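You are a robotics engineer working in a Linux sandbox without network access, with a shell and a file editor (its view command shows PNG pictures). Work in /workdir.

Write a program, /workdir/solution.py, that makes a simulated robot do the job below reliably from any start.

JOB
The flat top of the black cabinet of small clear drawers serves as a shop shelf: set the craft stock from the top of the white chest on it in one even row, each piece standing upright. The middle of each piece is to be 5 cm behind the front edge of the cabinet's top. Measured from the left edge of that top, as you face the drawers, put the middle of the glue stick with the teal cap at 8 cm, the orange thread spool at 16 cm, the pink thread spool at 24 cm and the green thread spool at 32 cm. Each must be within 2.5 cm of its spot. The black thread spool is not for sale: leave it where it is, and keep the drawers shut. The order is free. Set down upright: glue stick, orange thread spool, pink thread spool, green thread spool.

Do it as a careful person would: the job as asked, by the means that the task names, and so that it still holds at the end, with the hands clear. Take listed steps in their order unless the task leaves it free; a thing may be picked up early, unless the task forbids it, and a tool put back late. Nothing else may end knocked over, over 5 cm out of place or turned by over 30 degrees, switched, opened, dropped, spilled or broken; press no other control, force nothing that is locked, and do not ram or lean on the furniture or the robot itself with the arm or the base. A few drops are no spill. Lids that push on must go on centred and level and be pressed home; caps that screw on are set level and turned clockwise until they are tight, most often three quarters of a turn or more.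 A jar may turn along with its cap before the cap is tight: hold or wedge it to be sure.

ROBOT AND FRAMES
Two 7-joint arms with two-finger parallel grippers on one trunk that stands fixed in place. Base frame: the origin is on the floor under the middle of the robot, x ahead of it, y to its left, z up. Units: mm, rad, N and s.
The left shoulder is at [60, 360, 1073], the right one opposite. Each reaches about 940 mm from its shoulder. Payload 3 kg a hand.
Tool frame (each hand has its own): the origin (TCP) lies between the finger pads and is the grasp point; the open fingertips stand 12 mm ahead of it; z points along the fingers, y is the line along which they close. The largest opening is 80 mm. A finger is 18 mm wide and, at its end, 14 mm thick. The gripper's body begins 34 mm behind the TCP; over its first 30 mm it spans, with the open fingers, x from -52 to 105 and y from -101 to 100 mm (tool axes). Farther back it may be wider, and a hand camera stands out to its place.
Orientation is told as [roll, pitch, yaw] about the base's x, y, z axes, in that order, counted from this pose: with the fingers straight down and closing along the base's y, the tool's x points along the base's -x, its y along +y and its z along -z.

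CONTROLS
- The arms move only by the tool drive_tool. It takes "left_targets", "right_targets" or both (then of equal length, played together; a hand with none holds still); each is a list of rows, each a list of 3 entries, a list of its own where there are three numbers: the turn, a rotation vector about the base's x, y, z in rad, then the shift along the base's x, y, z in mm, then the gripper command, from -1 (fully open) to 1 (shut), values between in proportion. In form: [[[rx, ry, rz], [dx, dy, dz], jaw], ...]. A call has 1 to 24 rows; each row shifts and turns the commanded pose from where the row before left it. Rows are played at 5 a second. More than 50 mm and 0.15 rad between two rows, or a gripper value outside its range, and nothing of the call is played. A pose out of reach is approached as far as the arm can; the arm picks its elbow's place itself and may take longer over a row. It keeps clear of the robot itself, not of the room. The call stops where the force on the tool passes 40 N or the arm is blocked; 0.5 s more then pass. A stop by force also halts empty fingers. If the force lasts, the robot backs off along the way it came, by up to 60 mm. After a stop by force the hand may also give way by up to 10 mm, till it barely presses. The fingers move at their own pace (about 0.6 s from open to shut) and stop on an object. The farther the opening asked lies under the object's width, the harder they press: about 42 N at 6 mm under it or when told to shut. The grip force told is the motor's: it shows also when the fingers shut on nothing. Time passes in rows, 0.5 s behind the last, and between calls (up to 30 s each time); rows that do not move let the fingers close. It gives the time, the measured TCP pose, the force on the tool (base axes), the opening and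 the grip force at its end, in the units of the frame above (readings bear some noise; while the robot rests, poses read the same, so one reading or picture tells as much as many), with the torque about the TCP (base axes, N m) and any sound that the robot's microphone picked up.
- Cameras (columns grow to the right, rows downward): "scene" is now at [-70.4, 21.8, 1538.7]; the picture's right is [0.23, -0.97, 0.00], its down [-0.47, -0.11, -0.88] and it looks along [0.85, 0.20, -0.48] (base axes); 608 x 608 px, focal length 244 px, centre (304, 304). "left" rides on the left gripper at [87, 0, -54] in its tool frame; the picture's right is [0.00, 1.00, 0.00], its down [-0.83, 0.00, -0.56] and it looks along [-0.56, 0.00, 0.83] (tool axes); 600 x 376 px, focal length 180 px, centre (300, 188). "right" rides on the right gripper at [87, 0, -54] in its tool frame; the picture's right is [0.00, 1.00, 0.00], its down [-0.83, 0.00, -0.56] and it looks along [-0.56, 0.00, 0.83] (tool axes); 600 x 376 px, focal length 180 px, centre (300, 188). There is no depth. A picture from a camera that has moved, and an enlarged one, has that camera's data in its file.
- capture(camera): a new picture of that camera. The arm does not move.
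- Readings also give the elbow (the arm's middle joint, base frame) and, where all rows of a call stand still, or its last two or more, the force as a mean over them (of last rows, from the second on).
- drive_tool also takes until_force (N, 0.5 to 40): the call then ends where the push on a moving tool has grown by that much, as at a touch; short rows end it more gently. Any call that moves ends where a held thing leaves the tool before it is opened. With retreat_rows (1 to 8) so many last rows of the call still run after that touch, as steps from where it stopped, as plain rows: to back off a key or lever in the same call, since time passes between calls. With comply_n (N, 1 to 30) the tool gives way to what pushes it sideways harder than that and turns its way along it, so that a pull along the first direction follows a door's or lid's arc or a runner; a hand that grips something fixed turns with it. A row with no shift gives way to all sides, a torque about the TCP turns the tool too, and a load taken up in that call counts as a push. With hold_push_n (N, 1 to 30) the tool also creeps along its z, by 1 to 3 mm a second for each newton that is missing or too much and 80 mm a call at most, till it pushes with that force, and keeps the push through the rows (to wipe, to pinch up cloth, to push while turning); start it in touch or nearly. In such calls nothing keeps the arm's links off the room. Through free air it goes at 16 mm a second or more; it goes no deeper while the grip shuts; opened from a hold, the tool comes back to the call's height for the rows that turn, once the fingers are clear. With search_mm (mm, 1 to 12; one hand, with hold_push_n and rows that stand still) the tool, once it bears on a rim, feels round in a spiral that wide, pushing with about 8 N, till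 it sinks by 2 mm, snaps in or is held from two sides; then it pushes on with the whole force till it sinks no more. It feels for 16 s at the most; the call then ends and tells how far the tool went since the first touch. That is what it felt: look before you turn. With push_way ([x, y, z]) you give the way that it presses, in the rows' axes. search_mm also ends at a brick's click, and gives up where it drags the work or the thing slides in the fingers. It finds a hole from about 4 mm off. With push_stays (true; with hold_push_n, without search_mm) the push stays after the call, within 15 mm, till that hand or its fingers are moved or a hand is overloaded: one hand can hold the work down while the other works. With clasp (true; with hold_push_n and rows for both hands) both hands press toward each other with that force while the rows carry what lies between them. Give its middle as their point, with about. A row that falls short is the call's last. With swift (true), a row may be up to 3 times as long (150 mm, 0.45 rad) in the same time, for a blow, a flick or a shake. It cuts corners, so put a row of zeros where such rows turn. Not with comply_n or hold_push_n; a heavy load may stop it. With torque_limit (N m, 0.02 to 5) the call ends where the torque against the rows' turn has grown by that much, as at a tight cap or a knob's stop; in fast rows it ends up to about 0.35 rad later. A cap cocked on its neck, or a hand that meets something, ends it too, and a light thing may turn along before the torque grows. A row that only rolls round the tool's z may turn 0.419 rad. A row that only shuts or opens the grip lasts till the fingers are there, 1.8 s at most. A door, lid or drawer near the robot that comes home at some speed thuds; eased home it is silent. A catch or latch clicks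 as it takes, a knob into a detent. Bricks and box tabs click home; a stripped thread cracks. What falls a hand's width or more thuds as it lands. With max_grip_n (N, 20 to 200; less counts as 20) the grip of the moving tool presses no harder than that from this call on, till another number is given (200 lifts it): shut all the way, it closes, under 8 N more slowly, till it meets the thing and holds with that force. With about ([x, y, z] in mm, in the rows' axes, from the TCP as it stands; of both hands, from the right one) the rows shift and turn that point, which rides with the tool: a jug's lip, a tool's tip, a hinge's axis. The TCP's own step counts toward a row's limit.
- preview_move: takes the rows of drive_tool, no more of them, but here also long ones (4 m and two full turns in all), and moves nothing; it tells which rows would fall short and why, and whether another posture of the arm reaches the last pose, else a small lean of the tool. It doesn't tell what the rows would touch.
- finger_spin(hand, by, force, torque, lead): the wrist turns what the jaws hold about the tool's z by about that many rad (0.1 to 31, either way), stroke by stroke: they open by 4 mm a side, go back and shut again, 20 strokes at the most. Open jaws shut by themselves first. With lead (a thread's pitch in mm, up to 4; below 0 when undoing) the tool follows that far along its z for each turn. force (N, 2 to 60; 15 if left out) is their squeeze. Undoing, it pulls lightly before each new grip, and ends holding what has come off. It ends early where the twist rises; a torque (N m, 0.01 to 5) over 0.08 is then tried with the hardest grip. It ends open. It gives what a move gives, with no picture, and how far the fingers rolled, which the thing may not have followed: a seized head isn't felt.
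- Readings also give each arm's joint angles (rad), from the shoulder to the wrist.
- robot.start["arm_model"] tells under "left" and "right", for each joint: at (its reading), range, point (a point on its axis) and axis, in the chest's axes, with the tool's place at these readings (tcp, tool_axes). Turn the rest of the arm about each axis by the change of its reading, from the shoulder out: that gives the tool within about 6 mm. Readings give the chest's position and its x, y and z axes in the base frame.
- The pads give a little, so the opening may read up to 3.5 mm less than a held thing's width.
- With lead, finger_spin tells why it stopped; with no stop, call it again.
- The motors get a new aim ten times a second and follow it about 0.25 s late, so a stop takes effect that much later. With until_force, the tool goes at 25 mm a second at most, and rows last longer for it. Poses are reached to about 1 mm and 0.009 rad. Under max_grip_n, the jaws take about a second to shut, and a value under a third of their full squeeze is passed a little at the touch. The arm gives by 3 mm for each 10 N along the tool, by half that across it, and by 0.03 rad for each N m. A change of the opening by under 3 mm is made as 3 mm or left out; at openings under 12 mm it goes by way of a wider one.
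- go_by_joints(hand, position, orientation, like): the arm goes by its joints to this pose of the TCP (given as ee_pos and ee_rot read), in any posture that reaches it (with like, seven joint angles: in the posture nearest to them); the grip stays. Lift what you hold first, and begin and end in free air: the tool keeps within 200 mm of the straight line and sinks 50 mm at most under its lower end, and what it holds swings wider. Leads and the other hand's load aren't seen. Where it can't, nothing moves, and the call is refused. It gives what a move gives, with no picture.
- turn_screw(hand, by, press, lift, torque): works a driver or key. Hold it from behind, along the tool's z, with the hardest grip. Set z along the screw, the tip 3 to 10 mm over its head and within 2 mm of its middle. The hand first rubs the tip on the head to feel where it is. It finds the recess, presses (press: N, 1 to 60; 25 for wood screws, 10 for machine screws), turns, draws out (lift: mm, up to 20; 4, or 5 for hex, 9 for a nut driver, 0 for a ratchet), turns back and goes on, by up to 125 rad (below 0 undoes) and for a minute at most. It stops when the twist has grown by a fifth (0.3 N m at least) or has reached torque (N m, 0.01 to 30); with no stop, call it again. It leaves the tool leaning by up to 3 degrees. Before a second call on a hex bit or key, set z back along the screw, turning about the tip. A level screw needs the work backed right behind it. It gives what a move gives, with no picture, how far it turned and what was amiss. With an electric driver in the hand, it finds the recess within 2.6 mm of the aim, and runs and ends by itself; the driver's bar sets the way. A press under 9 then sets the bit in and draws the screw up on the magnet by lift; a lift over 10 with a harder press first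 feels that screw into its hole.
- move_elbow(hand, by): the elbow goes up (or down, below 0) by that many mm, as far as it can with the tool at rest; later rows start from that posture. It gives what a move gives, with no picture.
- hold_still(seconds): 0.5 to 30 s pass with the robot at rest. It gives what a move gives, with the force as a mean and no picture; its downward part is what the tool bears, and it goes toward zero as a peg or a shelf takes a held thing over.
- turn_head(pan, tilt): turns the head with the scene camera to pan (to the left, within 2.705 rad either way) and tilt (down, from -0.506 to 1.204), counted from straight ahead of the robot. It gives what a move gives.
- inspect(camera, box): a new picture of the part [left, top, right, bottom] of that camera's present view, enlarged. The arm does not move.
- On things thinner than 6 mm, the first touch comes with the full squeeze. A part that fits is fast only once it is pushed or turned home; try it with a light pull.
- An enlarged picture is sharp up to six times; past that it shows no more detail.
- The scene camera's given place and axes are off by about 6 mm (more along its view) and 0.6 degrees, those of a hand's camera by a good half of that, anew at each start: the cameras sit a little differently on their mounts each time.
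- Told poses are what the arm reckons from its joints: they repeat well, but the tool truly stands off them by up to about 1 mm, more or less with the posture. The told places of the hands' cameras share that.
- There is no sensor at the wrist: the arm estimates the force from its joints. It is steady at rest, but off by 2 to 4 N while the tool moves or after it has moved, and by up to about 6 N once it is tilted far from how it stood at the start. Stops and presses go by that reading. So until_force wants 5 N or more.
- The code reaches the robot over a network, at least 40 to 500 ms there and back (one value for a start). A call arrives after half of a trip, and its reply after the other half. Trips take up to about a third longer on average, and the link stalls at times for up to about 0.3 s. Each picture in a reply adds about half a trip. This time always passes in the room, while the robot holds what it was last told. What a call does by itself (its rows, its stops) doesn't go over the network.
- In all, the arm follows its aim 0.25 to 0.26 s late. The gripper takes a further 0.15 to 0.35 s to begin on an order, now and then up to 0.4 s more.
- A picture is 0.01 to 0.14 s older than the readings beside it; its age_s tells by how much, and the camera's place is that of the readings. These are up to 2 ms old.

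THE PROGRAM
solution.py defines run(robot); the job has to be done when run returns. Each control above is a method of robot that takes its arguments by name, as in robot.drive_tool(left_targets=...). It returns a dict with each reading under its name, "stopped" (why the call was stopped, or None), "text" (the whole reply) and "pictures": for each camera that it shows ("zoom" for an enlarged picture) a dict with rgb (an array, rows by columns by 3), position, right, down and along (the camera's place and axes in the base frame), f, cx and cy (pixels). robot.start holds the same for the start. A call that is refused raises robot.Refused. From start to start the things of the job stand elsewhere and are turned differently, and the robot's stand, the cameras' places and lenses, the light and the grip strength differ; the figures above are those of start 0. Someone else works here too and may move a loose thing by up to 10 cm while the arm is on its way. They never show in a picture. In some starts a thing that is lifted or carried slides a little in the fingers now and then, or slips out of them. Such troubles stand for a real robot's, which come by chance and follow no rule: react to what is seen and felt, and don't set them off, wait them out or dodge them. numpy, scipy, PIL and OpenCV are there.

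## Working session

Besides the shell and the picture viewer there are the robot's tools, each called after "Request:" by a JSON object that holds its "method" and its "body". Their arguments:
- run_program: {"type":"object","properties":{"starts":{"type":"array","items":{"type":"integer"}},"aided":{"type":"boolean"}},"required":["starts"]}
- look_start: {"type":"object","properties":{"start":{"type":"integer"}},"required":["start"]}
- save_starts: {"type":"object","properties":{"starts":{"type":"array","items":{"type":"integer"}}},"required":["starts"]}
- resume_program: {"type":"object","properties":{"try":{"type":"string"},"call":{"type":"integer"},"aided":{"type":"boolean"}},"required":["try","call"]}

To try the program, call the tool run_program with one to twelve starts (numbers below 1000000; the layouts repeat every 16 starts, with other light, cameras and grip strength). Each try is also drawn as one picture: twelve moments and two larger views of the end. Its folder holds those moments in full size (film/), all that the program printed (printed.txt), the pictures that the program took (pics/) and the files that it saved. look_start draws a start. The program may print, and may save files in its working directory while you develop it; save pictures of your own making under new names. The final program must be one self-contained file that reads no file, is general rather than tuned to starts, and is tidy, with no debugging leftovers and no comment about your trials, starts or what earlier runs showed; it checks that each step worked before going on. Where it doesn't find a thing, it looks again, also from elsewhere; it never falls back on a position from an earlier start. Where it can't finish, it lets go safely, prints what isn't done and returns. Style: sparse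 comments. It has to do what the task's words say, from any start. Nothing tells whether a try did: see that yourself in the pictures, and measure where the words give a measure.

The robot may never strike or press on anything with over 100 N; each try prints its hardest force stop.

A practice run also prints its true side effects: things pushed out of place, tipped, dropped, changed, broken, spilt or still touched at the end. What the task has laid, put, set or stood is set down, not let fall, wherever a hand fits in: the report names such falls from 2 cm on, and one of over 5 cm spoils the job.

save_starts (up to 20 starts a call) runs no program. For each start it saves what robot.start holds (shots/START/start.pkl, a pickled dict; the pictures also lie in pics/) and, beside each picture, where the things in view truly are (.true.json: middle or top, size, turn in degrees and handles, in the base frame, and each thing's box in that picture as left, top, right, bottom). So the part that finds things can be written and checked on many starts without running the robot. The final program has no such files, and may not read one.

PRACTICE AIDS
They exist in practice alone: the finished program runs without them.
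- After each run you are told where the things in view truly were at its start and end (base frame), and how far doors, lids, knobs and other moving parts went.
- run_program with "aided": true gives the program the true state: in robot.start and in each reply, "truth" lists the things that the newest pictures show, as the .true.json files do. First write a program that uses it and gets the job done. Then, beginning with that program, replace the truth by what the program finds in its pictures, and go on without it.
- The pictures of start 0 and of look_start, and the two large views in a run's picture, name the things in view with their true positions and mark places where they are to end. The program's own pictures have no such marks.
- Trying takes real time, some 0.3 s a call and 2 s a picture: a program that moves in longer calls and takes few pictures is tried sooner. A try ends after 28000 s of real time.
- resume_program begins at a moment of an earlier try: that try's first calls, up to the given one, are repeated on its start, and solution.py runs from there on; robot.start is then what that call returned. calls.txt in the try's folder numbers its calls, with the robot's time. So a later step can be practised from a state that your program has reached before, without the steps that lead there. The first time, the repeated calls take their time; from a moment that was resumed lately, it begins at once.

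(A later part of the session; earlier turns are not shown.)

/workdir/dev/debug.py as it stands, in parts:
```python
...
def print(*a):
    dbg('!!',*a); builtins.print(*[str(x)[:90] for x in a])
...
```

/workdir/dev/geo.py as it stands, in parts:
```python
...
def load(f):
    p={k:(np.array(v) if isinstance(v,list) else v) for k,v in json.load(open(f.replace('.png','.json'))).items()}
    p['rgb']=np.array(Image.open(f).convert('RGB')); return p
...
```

```bash
cd /workdir && cat dev/parts/4_motion.py dev/parts/5_job.py
```

```text
# ---------------------------------------------------------------- the hand and its camera

class Hand:
    """The left hand: drives it through poses and keeps its newest readings."""
    FAST, CARRYING, SLOW = 30.0, 20.0, 12.0  # mm a row

    def __init__(self, robot):
        self.robot, self.readings, self.opening = robot, robot.start, 80.0

    @property
    def position(self):
        return np.array(self.readings["left_ee_pos"])

    @property
    def axes(self):
        return Rotation.from_euler("xyz", self.readings["left_ee_rot"]).as_matrix() @ FINGERS_DOWN

    @property
    def pose(self):
        _, y, z = self.axes.T
        heading = (np.degrees(np.arctan2(y[0], -y[1])) + 90) % 360 - 90
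        tilt = np.degrees(np.arctan2(z @ level(heading), -z[2]))
        return np.array([*self.position, tilt, heading])

    @property
    def joints(self):
        return np.array(self.readings["left_joint angles"])

    @property
    def width(self):
        return self.readings["left_grip_width"]

    @property
    def gripping(self):
        return self.opening == 0 and self.width > 8

    def play(self, poses, **options):
        """One row to each pose. Gives the reason of a stop, or None."""
        for part in np.array_split(poses, (len(poses) + 23) // 24):
            position, axes, rows = self.position, self.axes, []
            for pose in part:
                turn = Rotation.from_matrix(tool_axes(pose) @ axes.T).as_rotvec()
                rows.append([turn.tolist(), (pose[:3] - position).tolist(), 1 - self.opening / 40])
                position, axes = pose[:3], tool_axes(pose)
            self.readings = self.robot.drive_tool(left_targets=rows, **options)
            if self.readings["stopped"] or stride(self.pose, part[-1]) > 15:
                return self.readings["stopped"] or "out of reach"
        return None

    def go(self, *waypoints, step=None):
        """Through the waypoints, slowing at each of them."""
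        step = step or (self.CARRYING if self.gripping else self.FAST)
        poses, here = [], self.pose
        for there in waypoints:
            n = int(np.ceil(1.3 * stride(here, there) / step))
            share = np.linspace(0, 1, n + 1)[1:]
            share -= 0.3 * np.sin(2 * np.pi * share) / (2 * np.pi)
            poses += list(here + np.outer(share, there - here))
            here = there
        stopped = poses and self.play(np.array(poses))
        if stopped:
            raise Trouble(f"the hand stopped on its way: {stopped}")

    def feel_down(self, height):
        """Sinks to a height at most, till it touches something. Tells whether it did."""
        depth = self.position[2] - height
        drops = np.linspace(0, depth, max(int(depth / 2), 1) + 1)[1:]
        poses = shifted(np.tile(self.pose, (len(drops), 1)), -np.outer(drops, UP))
        return self.play(poses, until_force=6) is not None

    def set_opening(self, opening):
        if opening != self.opening:
            self.opening = opening
            still = [[0, 0, 0], [0, 0, 0], 1 - opening / 40]
            self.readings = self.robot.drive_tool(left_targets=[still] * 3)


class Eye:
    """The left hand's camera."""

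    def __init__(self, hand, cabinet):
        self.hand, self.cabinet = hand, cabinet
        self.mount, self.white = None, 1.0

    def picture(self, area=None):
        """The whole picture, or an enlarged one of the part that shows some points."""
        robot = self.hand.robot
        picture = robot.capture(camera="left")["pictures"]["left"]
        if area is None:
            return picture
        pixels, size = View(picture).project(area)[0], picture["rgb"].shape[1::-1]
        box = np.clip([pixels.min(0) - 10, pixels.max(0) + 10], 0, size).astype(int)
        return robot.inspect(camera="left", box=box.ravel().tolist())["pictures"]["zoom"]

    def calibrate(self):
        view, hand = View(self.picture()), self.hand
        told = (view.origin - hand.position) @ hand.axes
        mount, merit = fit_mount(view, hand.axes, hand.width, told)
        self.mount = mount if merit > 0.5 and np.linalg.norm(mount - told) < 14 else told

    def view(self, area=None):
        view, hand = View(self.picture(area), self.white), self.hand
        view.origin = hand.position + hand.axes @ self.mount
        gap = hand.width / 2
        pad = box_corners([-9, gap, -6], [9, gap + 12, 11])
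        finger = np.vstack([box_corners([-10, gap + 8, -6], [10, gap + 16, -6]),
                            box_corners([-10, gap + 16, -34], [10, gap + 32, -34])])
        palm = box_corners([-22, -102, -60], [22, 102, -34])
        for part in (palm, pad, finger, pad * [1, -1, 1], finger * [1, -1, 1]):
            view.block(hand.position + part @ hand.axes.T)
        view.mark_furniture(self.cabinet)
        return view

    def in_hand(self, view, held):
        """Fits the held piece, which can slide along the pads and turn between them, or
        gives None."""
        position, axes = self.hand.position, self.hand.axes
        shifts = np.array([12 * UP, 7 * level(self.hand.pose[4]), 1.2 * axes[:, 1]])
        match = fit_piece([view], held.to_base(position, axes), shifts, 0.28 * axes[:, 1],
                          position + axes @ PADS, stiffness=48)
        return match.piece.to_tool(position, axes) if match.share > LIKELY else None


# ---------------------------------------------------------------- the job

class Changed(Trouble):
    """Something is not where the plan took it to be, but it is known where it is now."""


class Job:
    MOST_STEPS = 60

    def __init__(self, robot):
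        self.robot, self.hand = robot, Hand(robot)
        self.cabinet = self.eye = self.planner = None
        self.pieces, self.goals = {}, {}
        self.held = None  # the piece in the hand, in the tool's frame
        self.goal = self.place = None  # where it is to go, and the way there
        self.trail = []  # waypoints that lead back into the open
        self.tries, self.doubted = Counter(), set()
        self.surveyed = False

    # -- getting to know the scene

    def park_right_hand(self):
        step = (np.array([400, -330, 1350]) - self.robot.start["right_ee_pos"]) / 14
        self.hand.readings = self.robot.drive_tool(right_targets=[[[0, 0, 0], step.tolist(), -1]] * 14)

    def spot_cabinet(self):
        for pan in (None, 0.25, 0.6, -0.1):
            if pan is not None:
                self.robot.turn_head(pan=pan, tilt=0.5)
            cabinet, merit = find_cabinet(View(self.robot.capture(camera="scene")["pictures"]["scene"]))
            if merit > 0.35:
                return cabinet
        raise Trouble("the cabinet was not found")

    def measure_cabinet(self, views, spread):
        cabinet, merit = fit_cabinet(views, self.cabinet, spread)
        if merit < 0.2:
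            raise Trouble("the hand's camera could not measure the cabinet")
        self.cabinet.corner, self.cabinet.yaw = cabinet.corner, cabinet.yaw

    def prepare(self):
        self.park_right_hand()
        cabinet = self.cabinet = self.spot_cabinet()
        self.eye = Eye(self.hand, cabinet)
        self.hand.go(cabinet.pose(-290, -200, 190, -20, 180))
        self.eye.calibrate()
        overview = self.eye.view(np.vstack([cabinet.body(), cabinet.chest()]))
        self.measure_cabinet([overview], 12)
        self.eye.white = colour_cast(overview, cabinet)
        self.hand.go(cabinet.pose(-270, -180, 100, 0, 90), cabinet.home())
        chest, top = self.chest_views(), self.top_views([-200])
        self.measure_cabinet([overview, *chest, *top], 4)
        self.planner = Planner(Arm(self.robot.start), cabinet, self.hand.joints)
        self.goals = {name: Piece(name, cabinet.spot(name)) for name in ROW}
        self.survey(chest, top)

    def views_from(self, poses, area):
        views = []
        for pose in poses:
            self.hand.go(pose)
            views.append(self.eye.view(self.cabinet.to_base(box_corners(*area))))
        self.hand.go(self.cabinet.home())
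        return views

    def chest_views(self):
        ledge = ([-CHEST_LEDGE, -CABINET_WIDTH - CHEST_SIDE, -CABINET_HEIGHT],
                 [0, CHEST_SIDE, 70 - CABINET_HEIGHT])
        return self.views_from([self.cabinet.pose(-190, y, -60, 24) for y in (-60, -340)], ledge)

    def top_views(self, sideways, beyond=0):
        top = ([0, -CABINET_WIDTH - beyond, -3 * beyond], [CABINET_DEPTH, beyond, 90])
        return self.views_from([self.cabinet.pose(-90, y, 130, 55) for y in sideways], top)

    def survey(self, chest=None, top=None):
        """Finds all pieces afresh, from home."""
        groups = [chest or self.chest_views(), top or self.top_views([-200])]
        self.pieces = {}
        if not self.collect(groups):
            self.collect([[view] for view in groups[0] + self.top_views([-5, -430], CHEST_SIDE)])
        if BLACK in self.pieces and self.pieces[BLACK].upright:
            self.goals[BLACK] = self.pieces[BLACK]
        self.surveyed = True

    def collect(self, groups):
        """Searches groups of views for the missing pieces. Tells whether it found them all."""
        wanted = [name for name in SHAPES if not (self.held and self.held.name == name)]
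        for name in wanted:
            if name not in self.pieces:
                matches = [search(views, name, self.cabinet, self.others(name)) for views in groups]
                best = max(filter(None, matches), key=lambda match: match.merit, default=None)
                if best:
                    self.pieces[name] = best.piece
        return len(self.pieces) == len(wanted)

    def others(self, name):
        return [piece for piece in self.pieces.values() if piece.name != name]

    def look(self, way):
        """Checks the piece in the hand and those near the end of a way against a new picture."""
        view, target, carries = self.eye.view(), way.held.name, self.cabinet.carries
        if self.held:
            self.check_hold(view, way.held)
        nearby = [piece for piece in self.pieces.values() if carries(piece.middle) == carries(way.pose)
                  and np.linalg.norm(piece.middle - way.pose[:3]) < 200]
        for piece in sorted(nearby, key=lambda piece: view.project(piece.middle)[1]):
            match, pair = fit_resting([view], piece), (target, piece.name)
            if piece.name == target:
                if match.share < SURE:
                    raise Trouble(f"the {target} is not where it was")
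                self.pieces[target] = match.piece
                if match.piece.distance(piece) > 9:
                    raise Changed(f"the {target} has shifted")
            elif match.possible > 400 and match.share < LIKELY and pair not in self.doubted:
                self.doubted.add(pair)
                raise Trouble(f"the {piece.name} is not where it was")
            view.block(piece.skin())

    def check_hold(self, view, held):
        if not self.hand.gripping:
            raise Trouble(f"the {held.name} left the fingers")
        seen = self.eye.in_hand(view, held)
        if not seen and self.cabinet.carries(self.goal.middle):
            self.goal = None
            raise Changed(f"the {held.name} sits askew in the fingers")
        if seen and (angle_between(seen.axis, held.axis) > held.shape.lean
                     or np.linalg.norm(seen.middle - held.middle) > 8):
            self.held = seen
            raise Changed(f"the {held.name} slid in the fingers")
        view.block(held.to_base(self.hand.position, self.hand.axes).skin())

    # -- moving pieces

    def misplaced(self):
        return [name for name, goal in self.goals.items() if name in self.pieces
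                and self.pieces[name].distance(goal) > ROW_TOLERANCE]

    def next_move(self):
        self.planner.home_joints = self.hand.joints
        names = sorted(self.misplaced(), key=lambda name: self.tries[name] // 3)
        jobs = [(self.pieces[name], self.goals[name], self.others(name)) for name in names]
        moves = []
        for job in jobs:
            moves += filter(None, [self.planner.move(*job)])
            if moves and moves[-1].room >= Planner.ENOUGH and moves[-1].merit > 8:
                return moves[-1]
        if moves:
            return max(moves, key=lambda move: move.merit)
        return next(filter(None, (self.planner.detour(*job) for job in jobs)), None)

    def take(self, way):
        hand, name = self.hand, way.held.name
        self.tries[name] += 1
        hand.set_opening(way.opening)
        hand.go(way.home)
        for stop in ("far", "empty", "pose"):
            hand.go(getattr(way, stop), step=Hand.SLOW if stop == "pose" else None)
            self.trail = [way.empty, way.far] if stop == "pose" else [way.far]
            self.look(way)
            assumed = way.held.to_base(way.pose[:3], tool_axes(way.pose))
            way.shift(self.pieces[name].middle - assumed.middle)
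        if stride(hand.pose, way.pose) > 2:
            hand.go(way.pose, step=Hand.SLOW)
        hand.set_opening(0)
        if not hand.gripping:
            raise Trouble(f"the fingers missed the {name}")
        self.held = way.held
        del self.pieces[name]
        if self.cabinet.carries(way.pose):
            self.trail = [way.loaded, way.far]
            self.retreat()
        self.trail = []

    def plan_place(self):
        """A new way for the piece as it sits in the hand: to its goal, or else to the chest."""
        others = self.others(self.held.name)
        for goal in filter(None, (self.goal, *self.planner.stages(self.held.name, others,
                                                                  self.hand.position))):
            way = self.planner.place(self.held, goal, others)
            if way:
                self.goal, self.place = goal, way
                return
        raise Trouble(f"there is no place for the {self.held.name}")

    def put(self):
        if self.place is None:
            self.plan_place()
        hand, way, name = self.hand, self.place, self.held.name
        hand.go(*self.planner.route(hand.pose, hand.joints, way, self.others(name)))
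        self.look(way)
        self.trail = [way.loaded, way.far]
        hand.go(way.loaded)
        self.look(way)
        self.touch_down(way)
        self.look(way)
        hand.set_opening(way.opening)
        self.held, self.pieces[name], self.trail = None, self.goal, [way.empty, way.far]
        hand.go(way.empty, step=Hand.SLOW)
        self.look(way)
        self.retreat()

    def touch_down(self, way):
        hand, height = self.hand, way.pose[2]
        touched = hand.feel_down(height - 12)
        if touched and hand.gripping and hand.position[2] > height + 4:
            touched = hand.feel_down(height - 12)
        if not touched:
            raise Trouble(f"the {way.held.name} did not touch down")

    def retreat(self):
        """Back along the trail, and on to home unless a piece is still to be set down."""
        hand, trail = self.hand, self.trail
        if self.held and not hand.gripping:
            self.held, self.surveyed = None, False
        if not self.held and hand.opening == 0:
            hand.set_opening(OPENING)
        self.trail = []
        hand.go(*trail[:-1], step=Hand.SLOW)
        hand.go(*trail[-1:])
        if not (self.held and self.surveyed):
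            rise = max(self.cabinet.base + 140 - hand.position[2], 0)
            hand.go(shifted(hand.pose, rise * UP), self.cabinet.home())

    def work(self):
        """One step at a time, each planned from what was last seen."""
        settled, astray = True, False
        for _ in range(self.MOST_STEPS):
            try:
                if astray:
                    self.retreat()
                    astray = False
                if not self.surveyed:
                    self.survey()
                    settled = True
                if not self.held:
                    move = self.next_move()
                    if not move and settled:
                        return
                    if not move:
                        self.surveyed = False
                        continue
                    self.goal, self.place = move.goal, move.place
                    settled = False
                    self.take(move.pick)
                settled = False
                self.put()
            except Trouble as trouble:
                print(trouble)
                astray, self.place = True, None
                self.surveyed &= isinstance(trouble, Changed)

    def let_go(self):
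        """Sets down what is still held, wherever it can, and withdraws."""
        if self.hand.gripping and self.hand.feel_down(self.cabinet.base):
            self.hand.set_opening(OPENING)
            self.held = None
        self.retreat()

    def report(self):
        for name in ROW:
            if name not in self.pieces:
                print(f"Not done: the {name} was not found.")
        for name in self.misplaced():
            print(f"Not done: the {name} is not standing in its place.")


def run(robot):
    job = Job(robot)
    try:
        job.prepare()
        job.work()
        job.let_go()
    except (Trouble, robot.Refused) as trouble:
        print(f"Stopped: {trouble}")
    job.report()
```

```bash
cd /workdir && cat dev/lib.py dev/debug.py dev/build.sh dev/brief.sh dev/t4.py dev/ed.py; ls runs/019_start26 runs/019_start26/pics | head -80
```

```text
import sys,pickle,time; sys.path.insert(0,'/workdir/dev')
from data import *
for _f in sorted(glob.glob('/workdir/dev/parts/*.py')): exec(compile(open(_f).read(),_f,'exec'))
np.set_printoptions(precision=1,suppress=True,linewidth=200)
from lay import L as LAY, NAMES
def start_of(run): return int(run.split('start')[1])
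def true_cab(l): c=l['cab']; return Cabinet(np.array([c[0]-80.,c[1]+200,1120]),0.)
def target(l,run):
    """true piece nearest to the hand's line"""
    t=min(l['truth'],key=lambda t:np.linalg.norm((np.array(t['centre'])-l['pos'])[:2]))
    n=NAMES[int(np.argmin([np.linalg.norm(np.array(t['centre'][:2])-p) for p in LAY[start_of(run)%16][1:]]))]
    return Piece(n,np.array([*t['centre'][:2],820.]))
_off={}
def offset_of(r):
    if r not in _off:
        l=shots(r)[0]; _off[r]=fit_mount(View(load(l['file'])),np.array(l['axes']),l['width'],[87,0,-54])[0]
    return _off[r]
def view_of(l,r):
    A=np.array(l['axes']); v=View(load(l['file']),white_of(r)); v.origin=l['pos']+A@offset_of(r)
    for b in hand_boxes(l['width'])[[0,7,8]]: v.block(l['pos']+box_edges([b])@A.T)
    v.mark_furniture(true_cab(l))
    return v
def overlay(v,p,half=None,size=220):
    u,z=v.project(p.middle[None]); h=(half or p.shape.height*.75)*v.f/z[0]; s=size/(2*h); o=size/2-s*u[0]
    im=cv2.warpAffine(np.uint8(np.clip(v.rgb,0,255)),np.array([[s,0,o[0]],[0,s,o[1]]]),(size,size),flags=cv2.INTER_CUBIC)
    rings=[(p.shape.height,p.shape.radius),(0,p.shape.radius)]+[(hh,b[3]) for b in BANDS[p.name][:1] for hh in b[1:3]]+([(p.shape.height,3)] if p.shape is SPOOL else [(BANDS[p.name][1][1],13)])
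    for k,(hh,rr) in enumerate(rings):
        for q in v.project(p.at(hh)+rr*ring(p))[0]*s+o: cv2.circle(im,(int(round(q[0])),int(round(q[1]))),1,[(255,255,0),(255,0,0),(0,255,255),(0,255,255),(255,255,0)][k],-1)
    return im
def sheet(ims,cols=8):
    ims=list(ims)+[ims[0]*0]*(-len(ims)%cols)
    Image.fromarray(np.vstack([np.hstack(ims[i:i+cols]) for i in range(0,len(ims),cols)])).save('/workdir/dev/m.png')

def ring(p):
    a=unit(np.cross(p.axis,UP if p.lying else [1.,0,0])); return level(np.arange(0,360,15.))@[a,np.cross(p.axis,a),p.axis]

_wh={}
def white_of(r):
    if r not in _wh: l=shots(r)[0]; _wh[r]=colour_cast(View(load(l['file'])),true_cab(l))
    return _wh[r]

def setup(s):
    st=pickle.load(open(f'/workdir/shots/{s}/start.pkl','rb')); arm=Arm(st)
    c=LAY[s][0]; cab=Cabinet(np.array([c[0]-80,c[1]+200,1120.]),0.)
    q=np.array([st['left_joint angles']]); here=np.array([*st['left_ee_pos'],0,180.])
    for there in (cab.pose(-290,-200,190,-20,180),cab.pose(-270,-180,100,0,90),cab.home()):
        for k in range(1,21): q,_,e=arm.track(q,(here+(there-here)*k/20)[None])
        here=there
    P={n:Piece(n,np.array([*p,820.])) for n,p in zip(NAMES,LAY[s][1:])}
    P[BLACK]=Piece(BLACK,np.array([c[0]-297,c[1]-220,820.]))
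    return Planner(arm,cab,q[0]),cab,P

# ---- logs of the debug layer
class FakeHand:
    def __init__(s,l): s.position=np.array(l['pos']); s.axes=np.array(l['axes']); s.width=l['width']; s.pose=np.array(l['pose'])
def logs(run):
    L=json.load(open(f'/workdir/runs/{run}/log.json'))
    F=[f for f in sorted(glob.glob(f'/workdir/runs/{run}/pics/*.png'),key=lambda f:int(f.split('/')[-1].split('_')[0])) if '/000_' not in f]
    for k,l in enumerate(L): l['file']=F[l['n']] if l['n']<len(F) else None; l['run']=run; l['k']=k
    return [l for l in L if l['file']]
def eye_of(l):
    e=Eye(FakeHand(l),Cabinet(np.array(l['corner']),l['yaw'])); e.mount=np.array(l['mount']); e.white=np.array(l['white'])
    e.picture=lambda area=None: load(l['file']); return e
def cab_of(l): return Cabinet(np.array(l['corner']),l['yaw'])


import builtins, json, time
np.set_printoptions(precision=1, suppress=True, linewidth=200)
_log=[]
def dbg(*a):
    with open('dbg.txt','a') as f: builtins.print(*a,file=f)
def print(*a):
    dbg('!!',*a); builtins.print(*[str(x)[:90] for x in a])
def _things(r):
    t=r.get('truth')
    if isinstance(t,dict): t=t.get('things',t)
    return [x for x in (t or []) if x['name'] in('thread spool','glue stick')]
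def _wrap(cls,name,after,before=None):
    f=getattr(cls,name)
    def g(self,*a,**k):
        if before: before(self,*a,**k)
        r=None
        try:
            r=f(self,*a,**k); return r
        finally: after(self,r,*a,**k)
    setattr(cls,name,g)
def _fmt(p): return f"{p.name[:3]} {p.middle} {np.round(p.axis*100)}"
_last={}
class _Spy:
    def __init__(s,r): s._r=r
    def __getattr__(s,n):
        f=getattr(s._r,n)
        if n not in('capture','inspect'): return f
        def g(**k):
            r=f(**k); _last['r']=r; _last['n']=_last.get('n',-1)+1; return r
        return g
_run=run
def run(robot): _run(_Spy(robot))
def _view(self,r,area=None):
    h=self.hand; _log.append(dict(n=_last['n'],pose=h.pose.tolist(),pos=h.position.tolist(),axes=h.axes.tolist(),width=h.width,mount=self.mount.tolist(),white=np.broadcast_to(self.white,3).tolist(),corner=self.cabinet.corner.tolist(),yaw=self.cabinet.yaw,truth=_things(_last['r']),clock=h.readings['clock']))
    json.dump(_log,open('log.json','w'))
_wrap(Eye,'view',_view)
def _look(self,r,way):
    h=self.hand; n=way.held.name; T=_things(_last['r']); s=''
    p=self.held.to_base(h.position,h.axes) if self.held else self.pieces.get(n)
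    if T and p:
        t=min(T,key=lambda t:np.linalg.norm(t['centre']-p.middle)); s=f"true {t['centre']} tilt {t['tilt']} intool {(t['centre']-h.position)@h.axes}"
    if self.held: s=f"held ang {angle_between(self.held.axis,way.held.axis):.0f} "+s
    dbg(f"  look#{len(_log)-1} t{h.readings['clock']:.0f}",h.pose.round(),f"w{h.width}",_fmt(p) if p else None,s)
_wrap(Job,'look',_look)
_wrap(Job,'survey',lambda self,r,*a,**k: dbg('survey',*[_fmt(p)+' |' for p in self.pieces.values()]))
_wrap(Job,'measure_cabinet',lambda self,r,*a,**k: dbg('cabinet',self.cabinet.corner,round(self.cabinet.yaw,1),'mount',self.eye.mount))
_wrap(Job,'next_move',lambda self,m: dbg('move',*( (m.goal.name,f'room {m.pick.room:.0f} {m.place.room:.0f}',m.pick.pose,m.place.pose) if m else ('none',)),f"t{self.hand.readings['clock']:.0f}"))
_wrap(Job,'touch_down',lambda self,r,way: dbg('  touch',self.hand.position-way.pose[:3],self.hand.readings['left_contact_force']))
def _play(self,r,poses,**k):
    if r and not k: dbg('  STOP',r,self.pose,self.width,self.joints)
    elif self.opening==0 and self.readings['left_gripper_force']<15: dbg('  weak grip',self.readings['left_gripper_force'],self.width,self.pose)
_wrap(Hand,'play',_play)

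_go=Hand.go
def go(self,*w,step=None):
    arm=_last.get('arm'); q=self.joints[None]; here=self.pose
    if arm:
        for there in w:
            n=int(stride(here,there)/25)+1
            for k in range(1,n+1): q,_,e=arm.track(q,(here+(there-here)*k/n)[None])
            here=there
    _go(self,*w,step=step)
    if arm and np.abs(q[0]-self.joints).max()>0.25: dbg('  joints differ',q[0],self.joints,self.pose)
Hand.go=go
_wrap(Arm,'__init__',lambda self,r,*a: _last.update(arm=self))
_wrap(Planner,'route',lambda self,r,start,*a: dbg('  route',*[self.cabinet.to_local(p[:3]).round() for p in r]))
#!/bin/bash
cd /workdir; cat dev/parts/*.py > solution.py; [ "$1" = final ] || cat dev/debug.py $1 >> solution.py; python3 -c "import ast;ast.parse(open('solution.py').read())"; wc -l solution.py
#!/bin/bash
# brief.sh NNN : events of a batch
for d in /workdir/runs/$1_start*; do echo "== $(basename $d) $(grep cabinet $d/dbg.txt | grep -v '!!' | tail -1 | cut -c1-32)"; awk '/^move/{m=$2} /STOP|weak/{print m, substr($0,1,20), substr($0,index($0,"["),60)} /joints differ|DROP/{print m, substr($0,1,130)} /^!!/{print substr($0,1,80)}' $d/dbg.txt; done
exec(open('/workdir/dev/lib.py').read())
from multiprocessing import Pool
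class FH: pass
def job_of(s):
    pl,cab,P=setup(s); j=Job.__new__(Job); j.planner,j.cabinet,j.pieces=pl,cab,P; j.hand=FH(); j.hand.joints=pl.home_joints
    j.goals={n:Piece(n,cab.spot(n)) for n in ROW}; j.tries=Counter(); return j
def joints_at(pl,way):
    q=pl.home_joints[None]; here=pl.cabinet.home()
    for there in (way.home,way.far,way.empty,way.pose):
        for k in range(1,11): q,_,e=pl.arm.track(q,(here+(there-here)*k/10)[None])
        here=there
    return q[0]
def one(s):
    j=job_of(s); out=f'{s:2d}'; t=time.time()
    for k in range(8):
        m=j.next_move()
        if not m: break
        n=m.goal.name; q=joints_at(j.planner,m.pick); r=np.array(j.planner.route(m.pick.pose,q,m.place,j.others(n)))
        room=j.planner.path_room(np.array([[m.pick.pose,*r,m.place.loaded,m.place.pose,m.place.empty][:-1]]),q,j.others(n),30,m.place.held)[0]
        out+=f' | {n[:3]} r{m.pick.room:.0f}/{m.place.room:.0f}/{room:.0f} t{m.pick.pose[3]:.0f} h{m.pick.pose[4]:.0f}>{m.place.pose[4]:.0f} up{r[0][2]-m.pick.pose[2]:.0f},{r[2][2]-m.pick.pose[2]:.0f} x{j.cabinet.to_local(r[2][:3])[0]:.0f}'
        j.pieces[n]=m.goal
    return out+f' left {j.misplaced()} {time.time()-t:.0f}s'
if __name__=='__main__': print('\n'.join(Pool(2).map(one,range(16))))
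H,S,P,M,J=[f'/workdir/dev/parts/{x}.py' for x in ('1_head','2_see','3_plan','4_motion','5_job')]
def sub(f,a,b):
    s=open(f).read(); assert s.count(a)==1,(f,s.count(a),a); open(f,'w').write(s.replace(a,b))
def between(f,a,b,new):
    s=open(f).read(); i=s.index(a); j=s.index(b,i) if b else len(s); open(f,'w').write(s[:i]+new+s[j:])
runs/019_start26:
calls.txt
dbg.txt
film
film.png
log.json
pics
printed.txt
solution.py

runs/019_start26/pics:
000_left.json
000_left.png
000_right.json
000_right.png
000_scene.json
000_scene.png
002_scene.json
002_scene.png
004_left.json
004_left.png
005_left.json
005_left.png
006_zoom.json
006_zoom.png
012_left.json
012_left.png
013_zoom.json
013_zoom.png
015_left.json
015_left.png
016_zoom.json
016_zoom.png
020_left.json
020_left.png
021_zoom.json
021_zoom.png
027_left.json
027_left.png
030_left.json
030_left.png
032_left.json
032_left.png
038_left.json
038_left.png
040_left.json
040_left.png
043_left.json
043_left.png
046_left.json
046_left.png
054_left.json
054_left.png
056_left.json
056_left.png
059_left.json
059_left.png
065_left.json
065_left.png
067_left.json
067_left.png
070_left.json
070_left.png
073_left.json
073_left.png
081_left.json
081_left.png
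083_left.json
083_left.png
086_left.json
086_left.png
090_left.json
090_left.png
092_left.json
092_left.png
094_left.json
094_left.png
098_left.json
098_left.png
105_left.json
```

View /workdir/runs/019_start26/film.png

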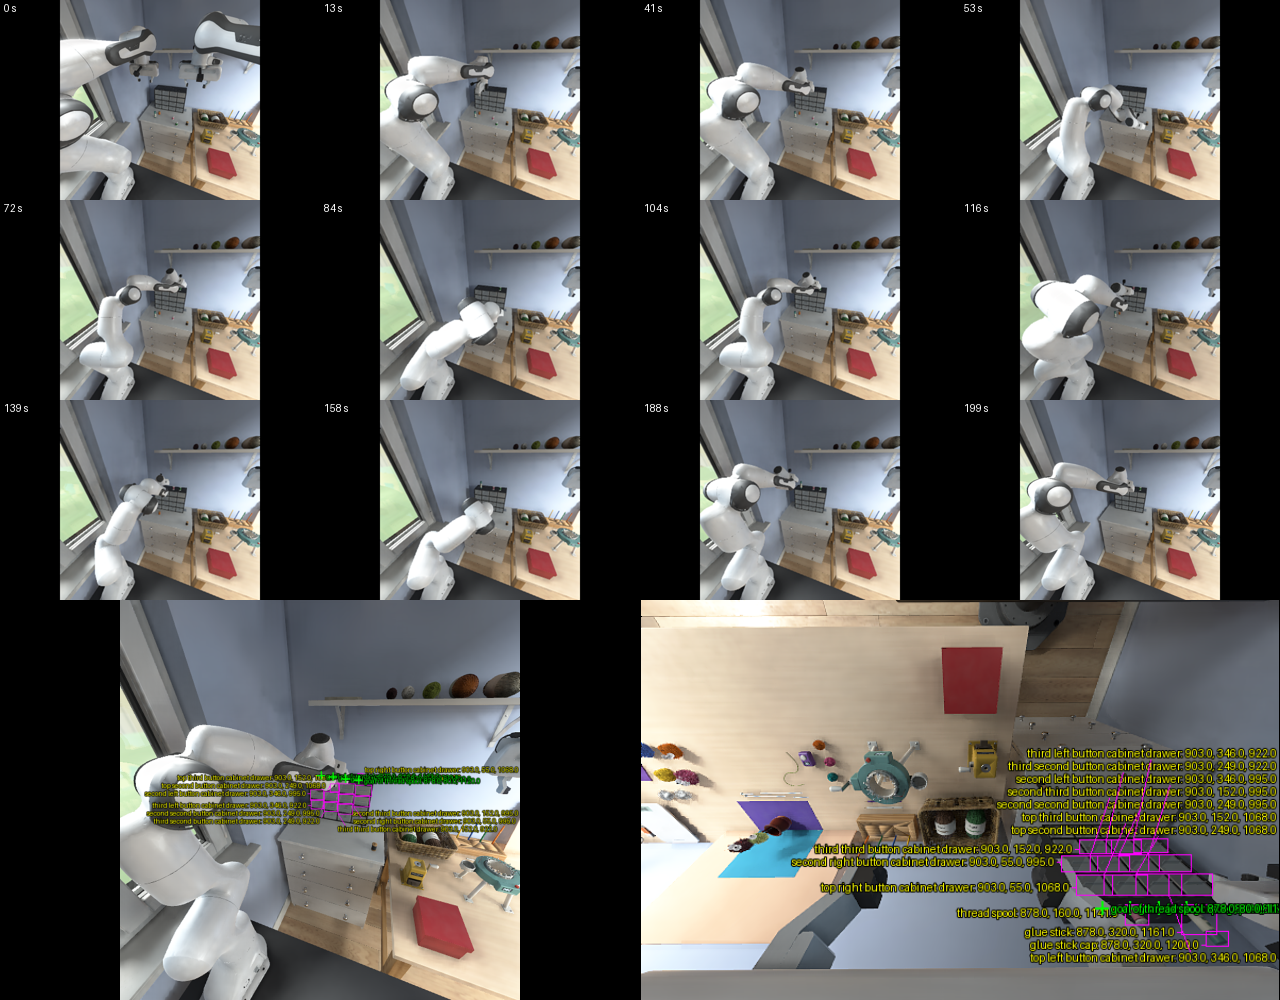

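```bash
cd /workdir && cut -c1-220 runs/019_start26/dbg.txt; cat runs/019_start26/printed.txt; python3 - <<'E'
import json
L=json.load(open('/workdir/runs/019_start26/log.json'))
for k,l in enumerate(L):
    print(k,l['n'],[round(x) for x in l['pose']],[(t['name'][:3],[round(x) for x in t['centre']],t.get('tilt')) for t in l['truth']])
E
```

```text
cabinet [ 827.8  400.  1118.7] 0.3 mount [ 88.3  -4.  -58.2]
cabinet [ 828.   400.4 1119.1] 0.2 mount [ 88.3  -4.  -58.2]
survey gre [601.7  56.8 840.6] [  0.   0. 100.] | pin [681.8 110.  840.6] [  0.   0. 100.] | ora [720.1 295.6 840.6] [  0.   0. 100.] | glu [648.5 327.9 864.6] [  0.   0. 100.] | bla [640.5 -54.4 840.6] [  0.   0. 100.] 
move green thread spool room 14 14 [599.7  57.4 845.3  45.  -15. ] [ 877.2   81.4 1145.3   45.   -22.5] t31
  look#4 t45 [601.  57. 964.  45. -15.] w52.0 gre [600.6  57.5 840.6] [  0.   0. 100.] true [600.0, 58.0, 841.0] tilt 0 intool [-87.5  -1.2  86.8]
  look#5 t47 [598.  59. 906.  45. -15.] w52.0 gre [600.4  57.6 840.6] [  0.   0. 100.] true [600.0, 58.0, 841.0] tilt 0 intool [-44.5   0.2  47.3]
  look#6 t50 [598.  58. 846.  45. -15.] w52.0 gre [600.8  57.1 840.6] [  0.   0. 100.] true [600.0, 58.0, 841.0] tilt 0 intool [-1.9 -0.2  4.7]
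  route [-231. -341. -249.] [-231. -341. -249.] [ -75. -319. -154.] [ -75. -319.   42.]
  look#7 t60 [ 755.   81. 1161.   45.  -22.] w16.1 gre [ 756.9   79.8 1156.3] [  0.   0. 100.] held ang 0 true [757.0, 79.0, 1157.0] tilt 0 intool [-1.   0.7  4.5]
  look#8 t63 [ 877.   81. 1162.   45.  -22.] w16.1 gre [ 878.9   80.6 1157.1] [  0.   0. 100.] held ang 0 true [879.0, 80.0, 1158.0] tilt 0 intool [-0.9  0.5  4.3]
  touch [-0.4 -0.  -0.2] [-0.7, 0.4, -2.9]
  look#9 t67 [ 877.   81. 1145.   45.  -22.] w16.1 gre [ 878.7   80.6 1140.5] [  0.  -0. 100.] held ang 0 true [879.0, 80.0, 1142.0] tilt 0 intool [-0.4  0.5  4. ]
  look#10 t71 [ 838.   98. 1188.   45.  -23.] w52.0 gre [ 879.    80.2 1140.6] [  0.   0. 100.] true [879.0, 80.0, 1141.0] tilt 0 intool [-1.6  1.  64.2]
move pink thread spool room 14 14 [679.7 109.5 845.3  45.   15. ] [ 876.8  161.2 1145.3   45.   -15. ] t76
  look#11 t81 [681. 109. 965.  45.  15.] w52.0 pin [680.6 111.2 840.6] [  0.   0. 100.] true [680.0, 111.0, 841.0] tilt 0 intool [-88.3  -2.   87. ]
  look#12 t83 [678. 111. 905.  45.  15.] w52.0 pin [680.1 110.8 840.6] [  0.   0. 100.] true [680.0, 111.0, 841.0] tilt 0 intool [-43.9   0.2  46.4]
  look#13 t86 [678. 110. 845.  45.  15.] w52.0 pin [680.2 111.4 840.6] [  0.   0. 100.] true [680.0, 111.0, 841.0] tilt 0 intool [-1.8 -0.3  4.1]
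  route [-151. -289. -154.] [-170. -180.   60.] [-170. -180.   60.] [ -75. -239.   42.]
  look#14 t97 [ 754.  161. 1163.   45.  -15.] w16.1 pin [ 756.  160. 1158.] [  0.   0. 100.] held ang 0 true [755.0, 160.0, 1158.0] tilt 0 intool [-2.5  0.3  4.1]
  look#15 t100 [ 876.  161. 1161.   45.  -15.] w16.1 pin [ 878.5  160.1 1156.7] [ -0.  -0. 100.] held ang 0 true [878.0, 161.0, 1156.0] tilt 0 intool [-2.7 -0.7  4.8]
  touch [-0.5 -0.5  0.4] [0.4, 0.4, -2.6]
  look#16 t104 [ 876.  161. 1146.   45.  -15.] w16.1 pin [ 878.4  160.1 1141.1] [ -0.  -0. 100.] held ang 0 true [878.0, 160.0, 1142.0] tilt 0 intool [-1.3  0.2  3.9]
  look#17 t108 [ 837.  172. 1187.   45.  -15.] w52.3 pin [ 878.1  161.2 1140.6] [  0.   0. 100.] true [878.0, 160.0, 1141.0] tilt 0 intool [-2.   0.9 62.9]
move glue stick room 18 18 [646.6 326.1 874.6  60.   45. ] [ 875.8  319.9 1174.6   60.    15. ] t113
  look#18 t118 [647. 326. 995.  60.  45.] w52.3 glu [648.8 327.2 864.6] [  0.   0. 100.] true [648.0, 327.0, 861.0] tilt 0 intool [-115.2    0.1   68.2]
  look#19 t120 [648. 326. 934.  60.  45.] w52.3 glu [648.2 327.3 864.6] [  0.   0. 100.] true [648.0, 327.0, 861.0] tilt 0 intool [-63.1  -0.9  37.5]
  look#20 t123 [646. 326. 874.  60.  45.] w52.3 glu [647.9 327.  864.6] [  0.   0. 100.] true [648.0, 327.0, 861.0] tilt 0 intool [-10.5   0.7   8.8]
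  route [-182.  -74. -220.] [-182.  -74. -220.] [-75. -81. -64.] [-75. -81.  72.]
  look#21 t131 [ 753.  320. 1191.   60.   15.] w24.2 glu [ 755.9  320.2 1181.3] [  0.   0. 100.] held ang 0 true [756.0, 320.0, 1178.0] tilt 0 intool [-10.2   0.2   9. ]
  look#22 t134 [ 876.  320. 1190.   60.   15.] w24.2 glu [ 878.1  320.2 1180.4] [  0.   0. 100.] held ang 0 true [879.0, 320.0, 1176.0] tilt 0 intool [-10.7   0.4  10.2]
  touch [-0.1 -0.4  1.2] [-0.1, -0.1, -3.1]
  look#23 t137 [ 876.  320. 1176.   60.   15.] w24.2 glu [ 878.2  320.2 1165.8] [  0.   0. 100.] held ang 0 true [878.0, 320.0, 1162.0] tilt 0 intool [-10.8   0.1   8.9]
  look#24 t141 [ 826.  306. 1204.   60.   15.] w52.0 glu [ 879.2  320.1 1164.6] [  0.   0. 100.] true [878.0, 320.0, 1161.0] tilt 0 intool [-10.4  -0.   68.6]
move orange thread spool room 14 6 [718.3 294.5 845.3  45.   30. ] [ 876.5  240.3 1145.3   45.     7.5] t146
  look#25 t151 [719. 294. 965.  45.  30.] w52.0 ora [719.7 295.6 840.6] [  0.   0. 100.] true [719.0, 295.0, 841.0] tilt 0 intool [-86.9  -0.7  88.8]
  look#26 t153 [718. 294. 905.  45.  30.] w52.0 ora [719.4 294.9 840.6] [  0.   0. 100.] true [719.0, 295.0, 841.0] tilt 0 intool [-44.8   0.7  46.3]
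  look#27 t156 [718. 294. 845.  45.  30.] w52.0 ora [719.7 295.1 840.6] [  0.   0. 100.] true [719.0, 295.0, 841.0] tilt 0 intool [-1.5 -0.6  4.2]
  route [-111. -106. -249.] [-111. -106. -249.] [ -75. -160. -249.] [ -75. -160.   42.]
  STOP stopped in row 10 (left hand): the held thing left the tool; the commanded pose is now the measured one [ 754.   239.3 1115.1   45.     7.5] 0.0 [-2.3 -0.2  2.4  2.  -0.3  0.2 -2.5]
!! the hand stopped on its way: stopped in row 10 (left hand): the held thing left the tool; the commanded pose is now the measured one
survey gre [ 881.3   79.4 1140.6] [  0.   0. 100.] | pin [ 880.1  160.3 1140.6] [  0.   0. 100.] | glu [ 880.2  322.  1164.6] [  0.   0. 100.] | bla [640.7 -53.1 840.6] [  0.   0. 100.] |
move none t197
!! Not done: the orange thread spool was not found.
the hand stopped on its way: stopped in row 10 (left hand): the held thing left the tool; 
Not done: the orange thread spool was not found.
0 3 [539, 186, 1305, -20, 180] [('glu', [648, 327, 861], 0), ('thr', [719, 295, 841], 0), ('thr', [680, 111, 841], 0), ('thr', [600, 58, 841], 0)]
1 5 [638, 338, 1059, 25, 0] [('glu', [648, 327, 861], 0), ('thr', [719, 295, 841], 0), ('thr', [680, 111, 841], 0), ('thr', [600, 58, 841], 0)]
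2 7 [640, 60, 1059, 24, 0] [('glu', [648, 327, 861], 0), ('thr', [719, 295, 841], 0), ('thr', [680, 111, 841], 0), ('thr', [600, 58, 841], 0), ('thr', [638, -53, 841], 0)]
3 9 [739, 199, 1248, 55, 0] [('glu', [648, 327, 861], 0), ('thr', [719, 295, 841], 0), ('thr', [680, 111, 841], 0), ('thr', [600, 58, 841], 0)]
4 10 [601, 57, 964, 45, -15] [('glu', [648, 327, 861], 0), ('thr', [719, 295, 841], 0), ('thr', [680, 111, 841], 0), ('thr', [600, 58, 841], 0), ('thr', [638, -53, 841], 0)]
5 11 [598, 59, 906, 45, -15] [('glu', [648, 327, 861], 0), ('thr', [719, 295, 841], 0), ('thr', [680, 111, 841], 0), ('thr', [600, 58, 841], 0), ('thr', [638, -53, 841], 0)]
6 12 [598, 58, 846, 45, -15] [('glu', [648, 327, 861], 0), ('thr', [719, 295, 841], 0), ('thr', [680, 111, 841], 0), ('thr', [600, 58, 841], 0), ('thr', [638, -53, 841], 0)]
7 13 [755, 81, 1161, 45, -22] [('glu', [648, 327, 861], 0), ('thr', [719, 295, 841], 0), ('thr', [680, 111, 841], 0), ('thr', [757, 79, 1157], 0)]
8 14 [877, 81, 1162, 45, -22] [('glu', [648, 327, 861], 0), ('thr', [719, 295, 841], 0), ('thr', [680, 111, 841], 0), ('thr', [879, 80, 1158], 0)]
9 15 [877, 81, 1145, 45, -22] [('glu', [648, 327, 861], 0), ('thr', [719, 295, 841], 0), ('thr', [680, 111, 841], 0), ('thr', [879, 80, 1142], 0)]
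10 16 [838, 98, 1188, 45, -23] [('glu', [648, 327, 861], 0), ('thr', [719, 295, 841], 0), ('thr', [680, 111, 841], 0), ('thr', [879, 80, 1141], 0)]
11 17 [681, 109, 965, 45, 15] [('glu', [648, 327, 861], 0), ('thr', [719, 295, 841], 0), ('thr', [680, 111, 841], 0), ('thr', [879, 80, 1141], 0), ('thr', [638, -53, 841], 0)]
12 18 [678, 111, 905, 45, 15] [('glu', [648, 327, 861], 0), ('thr', [719, 295, 841], 0), ('thr', [680, 111, 841], 0), ('thr', [879, 80, 1141], 0), ('thr', [638, -53, 841], 0)]
13 19 [678, 110, 845, 45, 15] [('glu', [648, 327, 861], 0), ('thr', [719, 295, 841], 0), ('thr', [680, 111, 841], 0), ('thr', [879, 80, 1141], 0), ('thr', [638, -53, 841], 0)]
14 20 [754, 161, 1163, 45, -15] [('glu', [648, 327, 861], 0), ('thr', [719, 295, 841], 0), ('thr', [755, 160, 1158], 0), ('thr', [879, 80, 1141], 0)]
15 21 [876, 161, 1161, 45, -15] [('glu', [648, 327, 861], 0), ('thr', [719, 295, 841], 0), ('thr', [878, 161, 1156], 0), ('thr', [879, 80, 1141], 0)]
16 22 [876, 161, 1146, 45, -15] [('glu', [648, 327, 861], 0), ('thr', [719, 295, 841], 0), ('thr', [878, 160, 1142], 0), ('thr', [879, 80, 1141], 0)]
17 23 [837, 172, 1187, 45, -15] [('glu', [648, 327, 861], 0), ('thr', [719, 295, 841], 0), ('thr', [878, 160, 1141], 0), ('thr', [879, 80, 1141], 0)]
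18 24 [647, 326, 995, 60, 45] [('glu', [648, 327, 861], 0), ('thr', [719, 295, 841], 0), ('thr', [878, 160, 1141], 0), ('thr', [879, 80, 1141], 0)]
19 25 [648, 326, 934, 60, 45] [('glu', [648, 327, 861], 0), ('thr', [719, 295, 841], 0), ('thr', [878, 160, 1141], 0), ('thr', [879, 80, 1141], 0)]
20 26 [646, 326, 874, 60, 45] [('glu', [648, 327, 861], 0), ('thr', [719, 295, 841], 0), ('thr', [878, 160, 1141], 0), ('thr', [879, 80, 1141], 0)]
21 27 [753, 320, 1191, 60, 15] [('glu', [756, 320, 1178], 0), ('thr', [719, 295, 841], 0), ('thr', [878, 160, 1141], 0), ('thr', [879, 80, 1141], 0)]
22 28 [876, 320, 1190, 60, 15] [('glu', [879, 320, 1176], 0), ('thr', [719, 295, 841], 0), ('thr', [878, 160, 1141], 0), ('thr', [879, 80, 1141], 0)]
23 29 [876, 320, 1176, 60, 15] [('glu', [878, 320, 1162], 0), ('thr', [719, 295, 841], 0), ('thr', [878, 160, 1141], 0), ('thr', [879, 80, 1141], 0)]
24 30 [826, 306, 1204, 60, 15] [('glu', [878, 320, 1161], 0), ('thr', [719, 295, 841], 0), ('thr', [878, 160, 1141], 0), ('thr', [879, 80, 1141], 0)]
25 31 [719, 294, 965, 45, 30] [('glu', [878, 320, 1161], 0), ('thr', [719, 295, 841], 0), ('thr', [878, 160, 1141], 0), ('thr', [879, 80, 1141], 0)]
26 32 [718, 294, 905, 45, 30] [('glu', [878, 320, 1161], 0), ('thr', [719, 295, 841], 0), ('thr', [878, 160, 1141], 0), ('thr', [879, 80, 1141], 0)]
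27 33 [718, 294, 845, 45, 30] [('glu', [878, 320, 1161], 0), ('thr', [719, 295, 841], 0), ('thr', [878, 160, 1141], 0), ('thr', [879, 80, 1141], 0)]
28 35 [638, 340, 1059, 24, 0] [('glu', [878, 320, 1161], 0), ('thr', [-126, 196, 60], 90), ('thr', [878, 160, 1141], 0), ('thr', [879, 80, 1141], 0)]
29 37 [639, 60, 1059, 24, 0] [('glu', [878, 320, 1161], 0), ('thr', [-126, 196, 60], 90), ('thr', [878, 160, 1141], 0), ('thr', [879, 80, 1141], 0), ('thr', [638, -53, 841], 0)]
30 39 [739, 200, 1249, 55, 0] [('glu', [878, 320, 1161], 0), ('thr', [-126, 196, 60], 90), ('thr', [878, 160, 1141], 0), ('thr', [879, 80, 1141], 0)]
31 41 [738, 396, 1249, 55, 0] [('glu', [878, 320, 1161], 0), ('thr', [-126, 196, 60], 90), ('thr', [878, 160, 1141], 0), ('thr', [879, 80, 1141], 0)]
32 43 [740, -30, 1249, 55, 0] [('glu', [878, 320, 1161], 0), ('thr', [-126, 196, 60], 90), ('thr', [878, 160, 1141], 0), ('thr', [879, 80, 1141], 0)]
```

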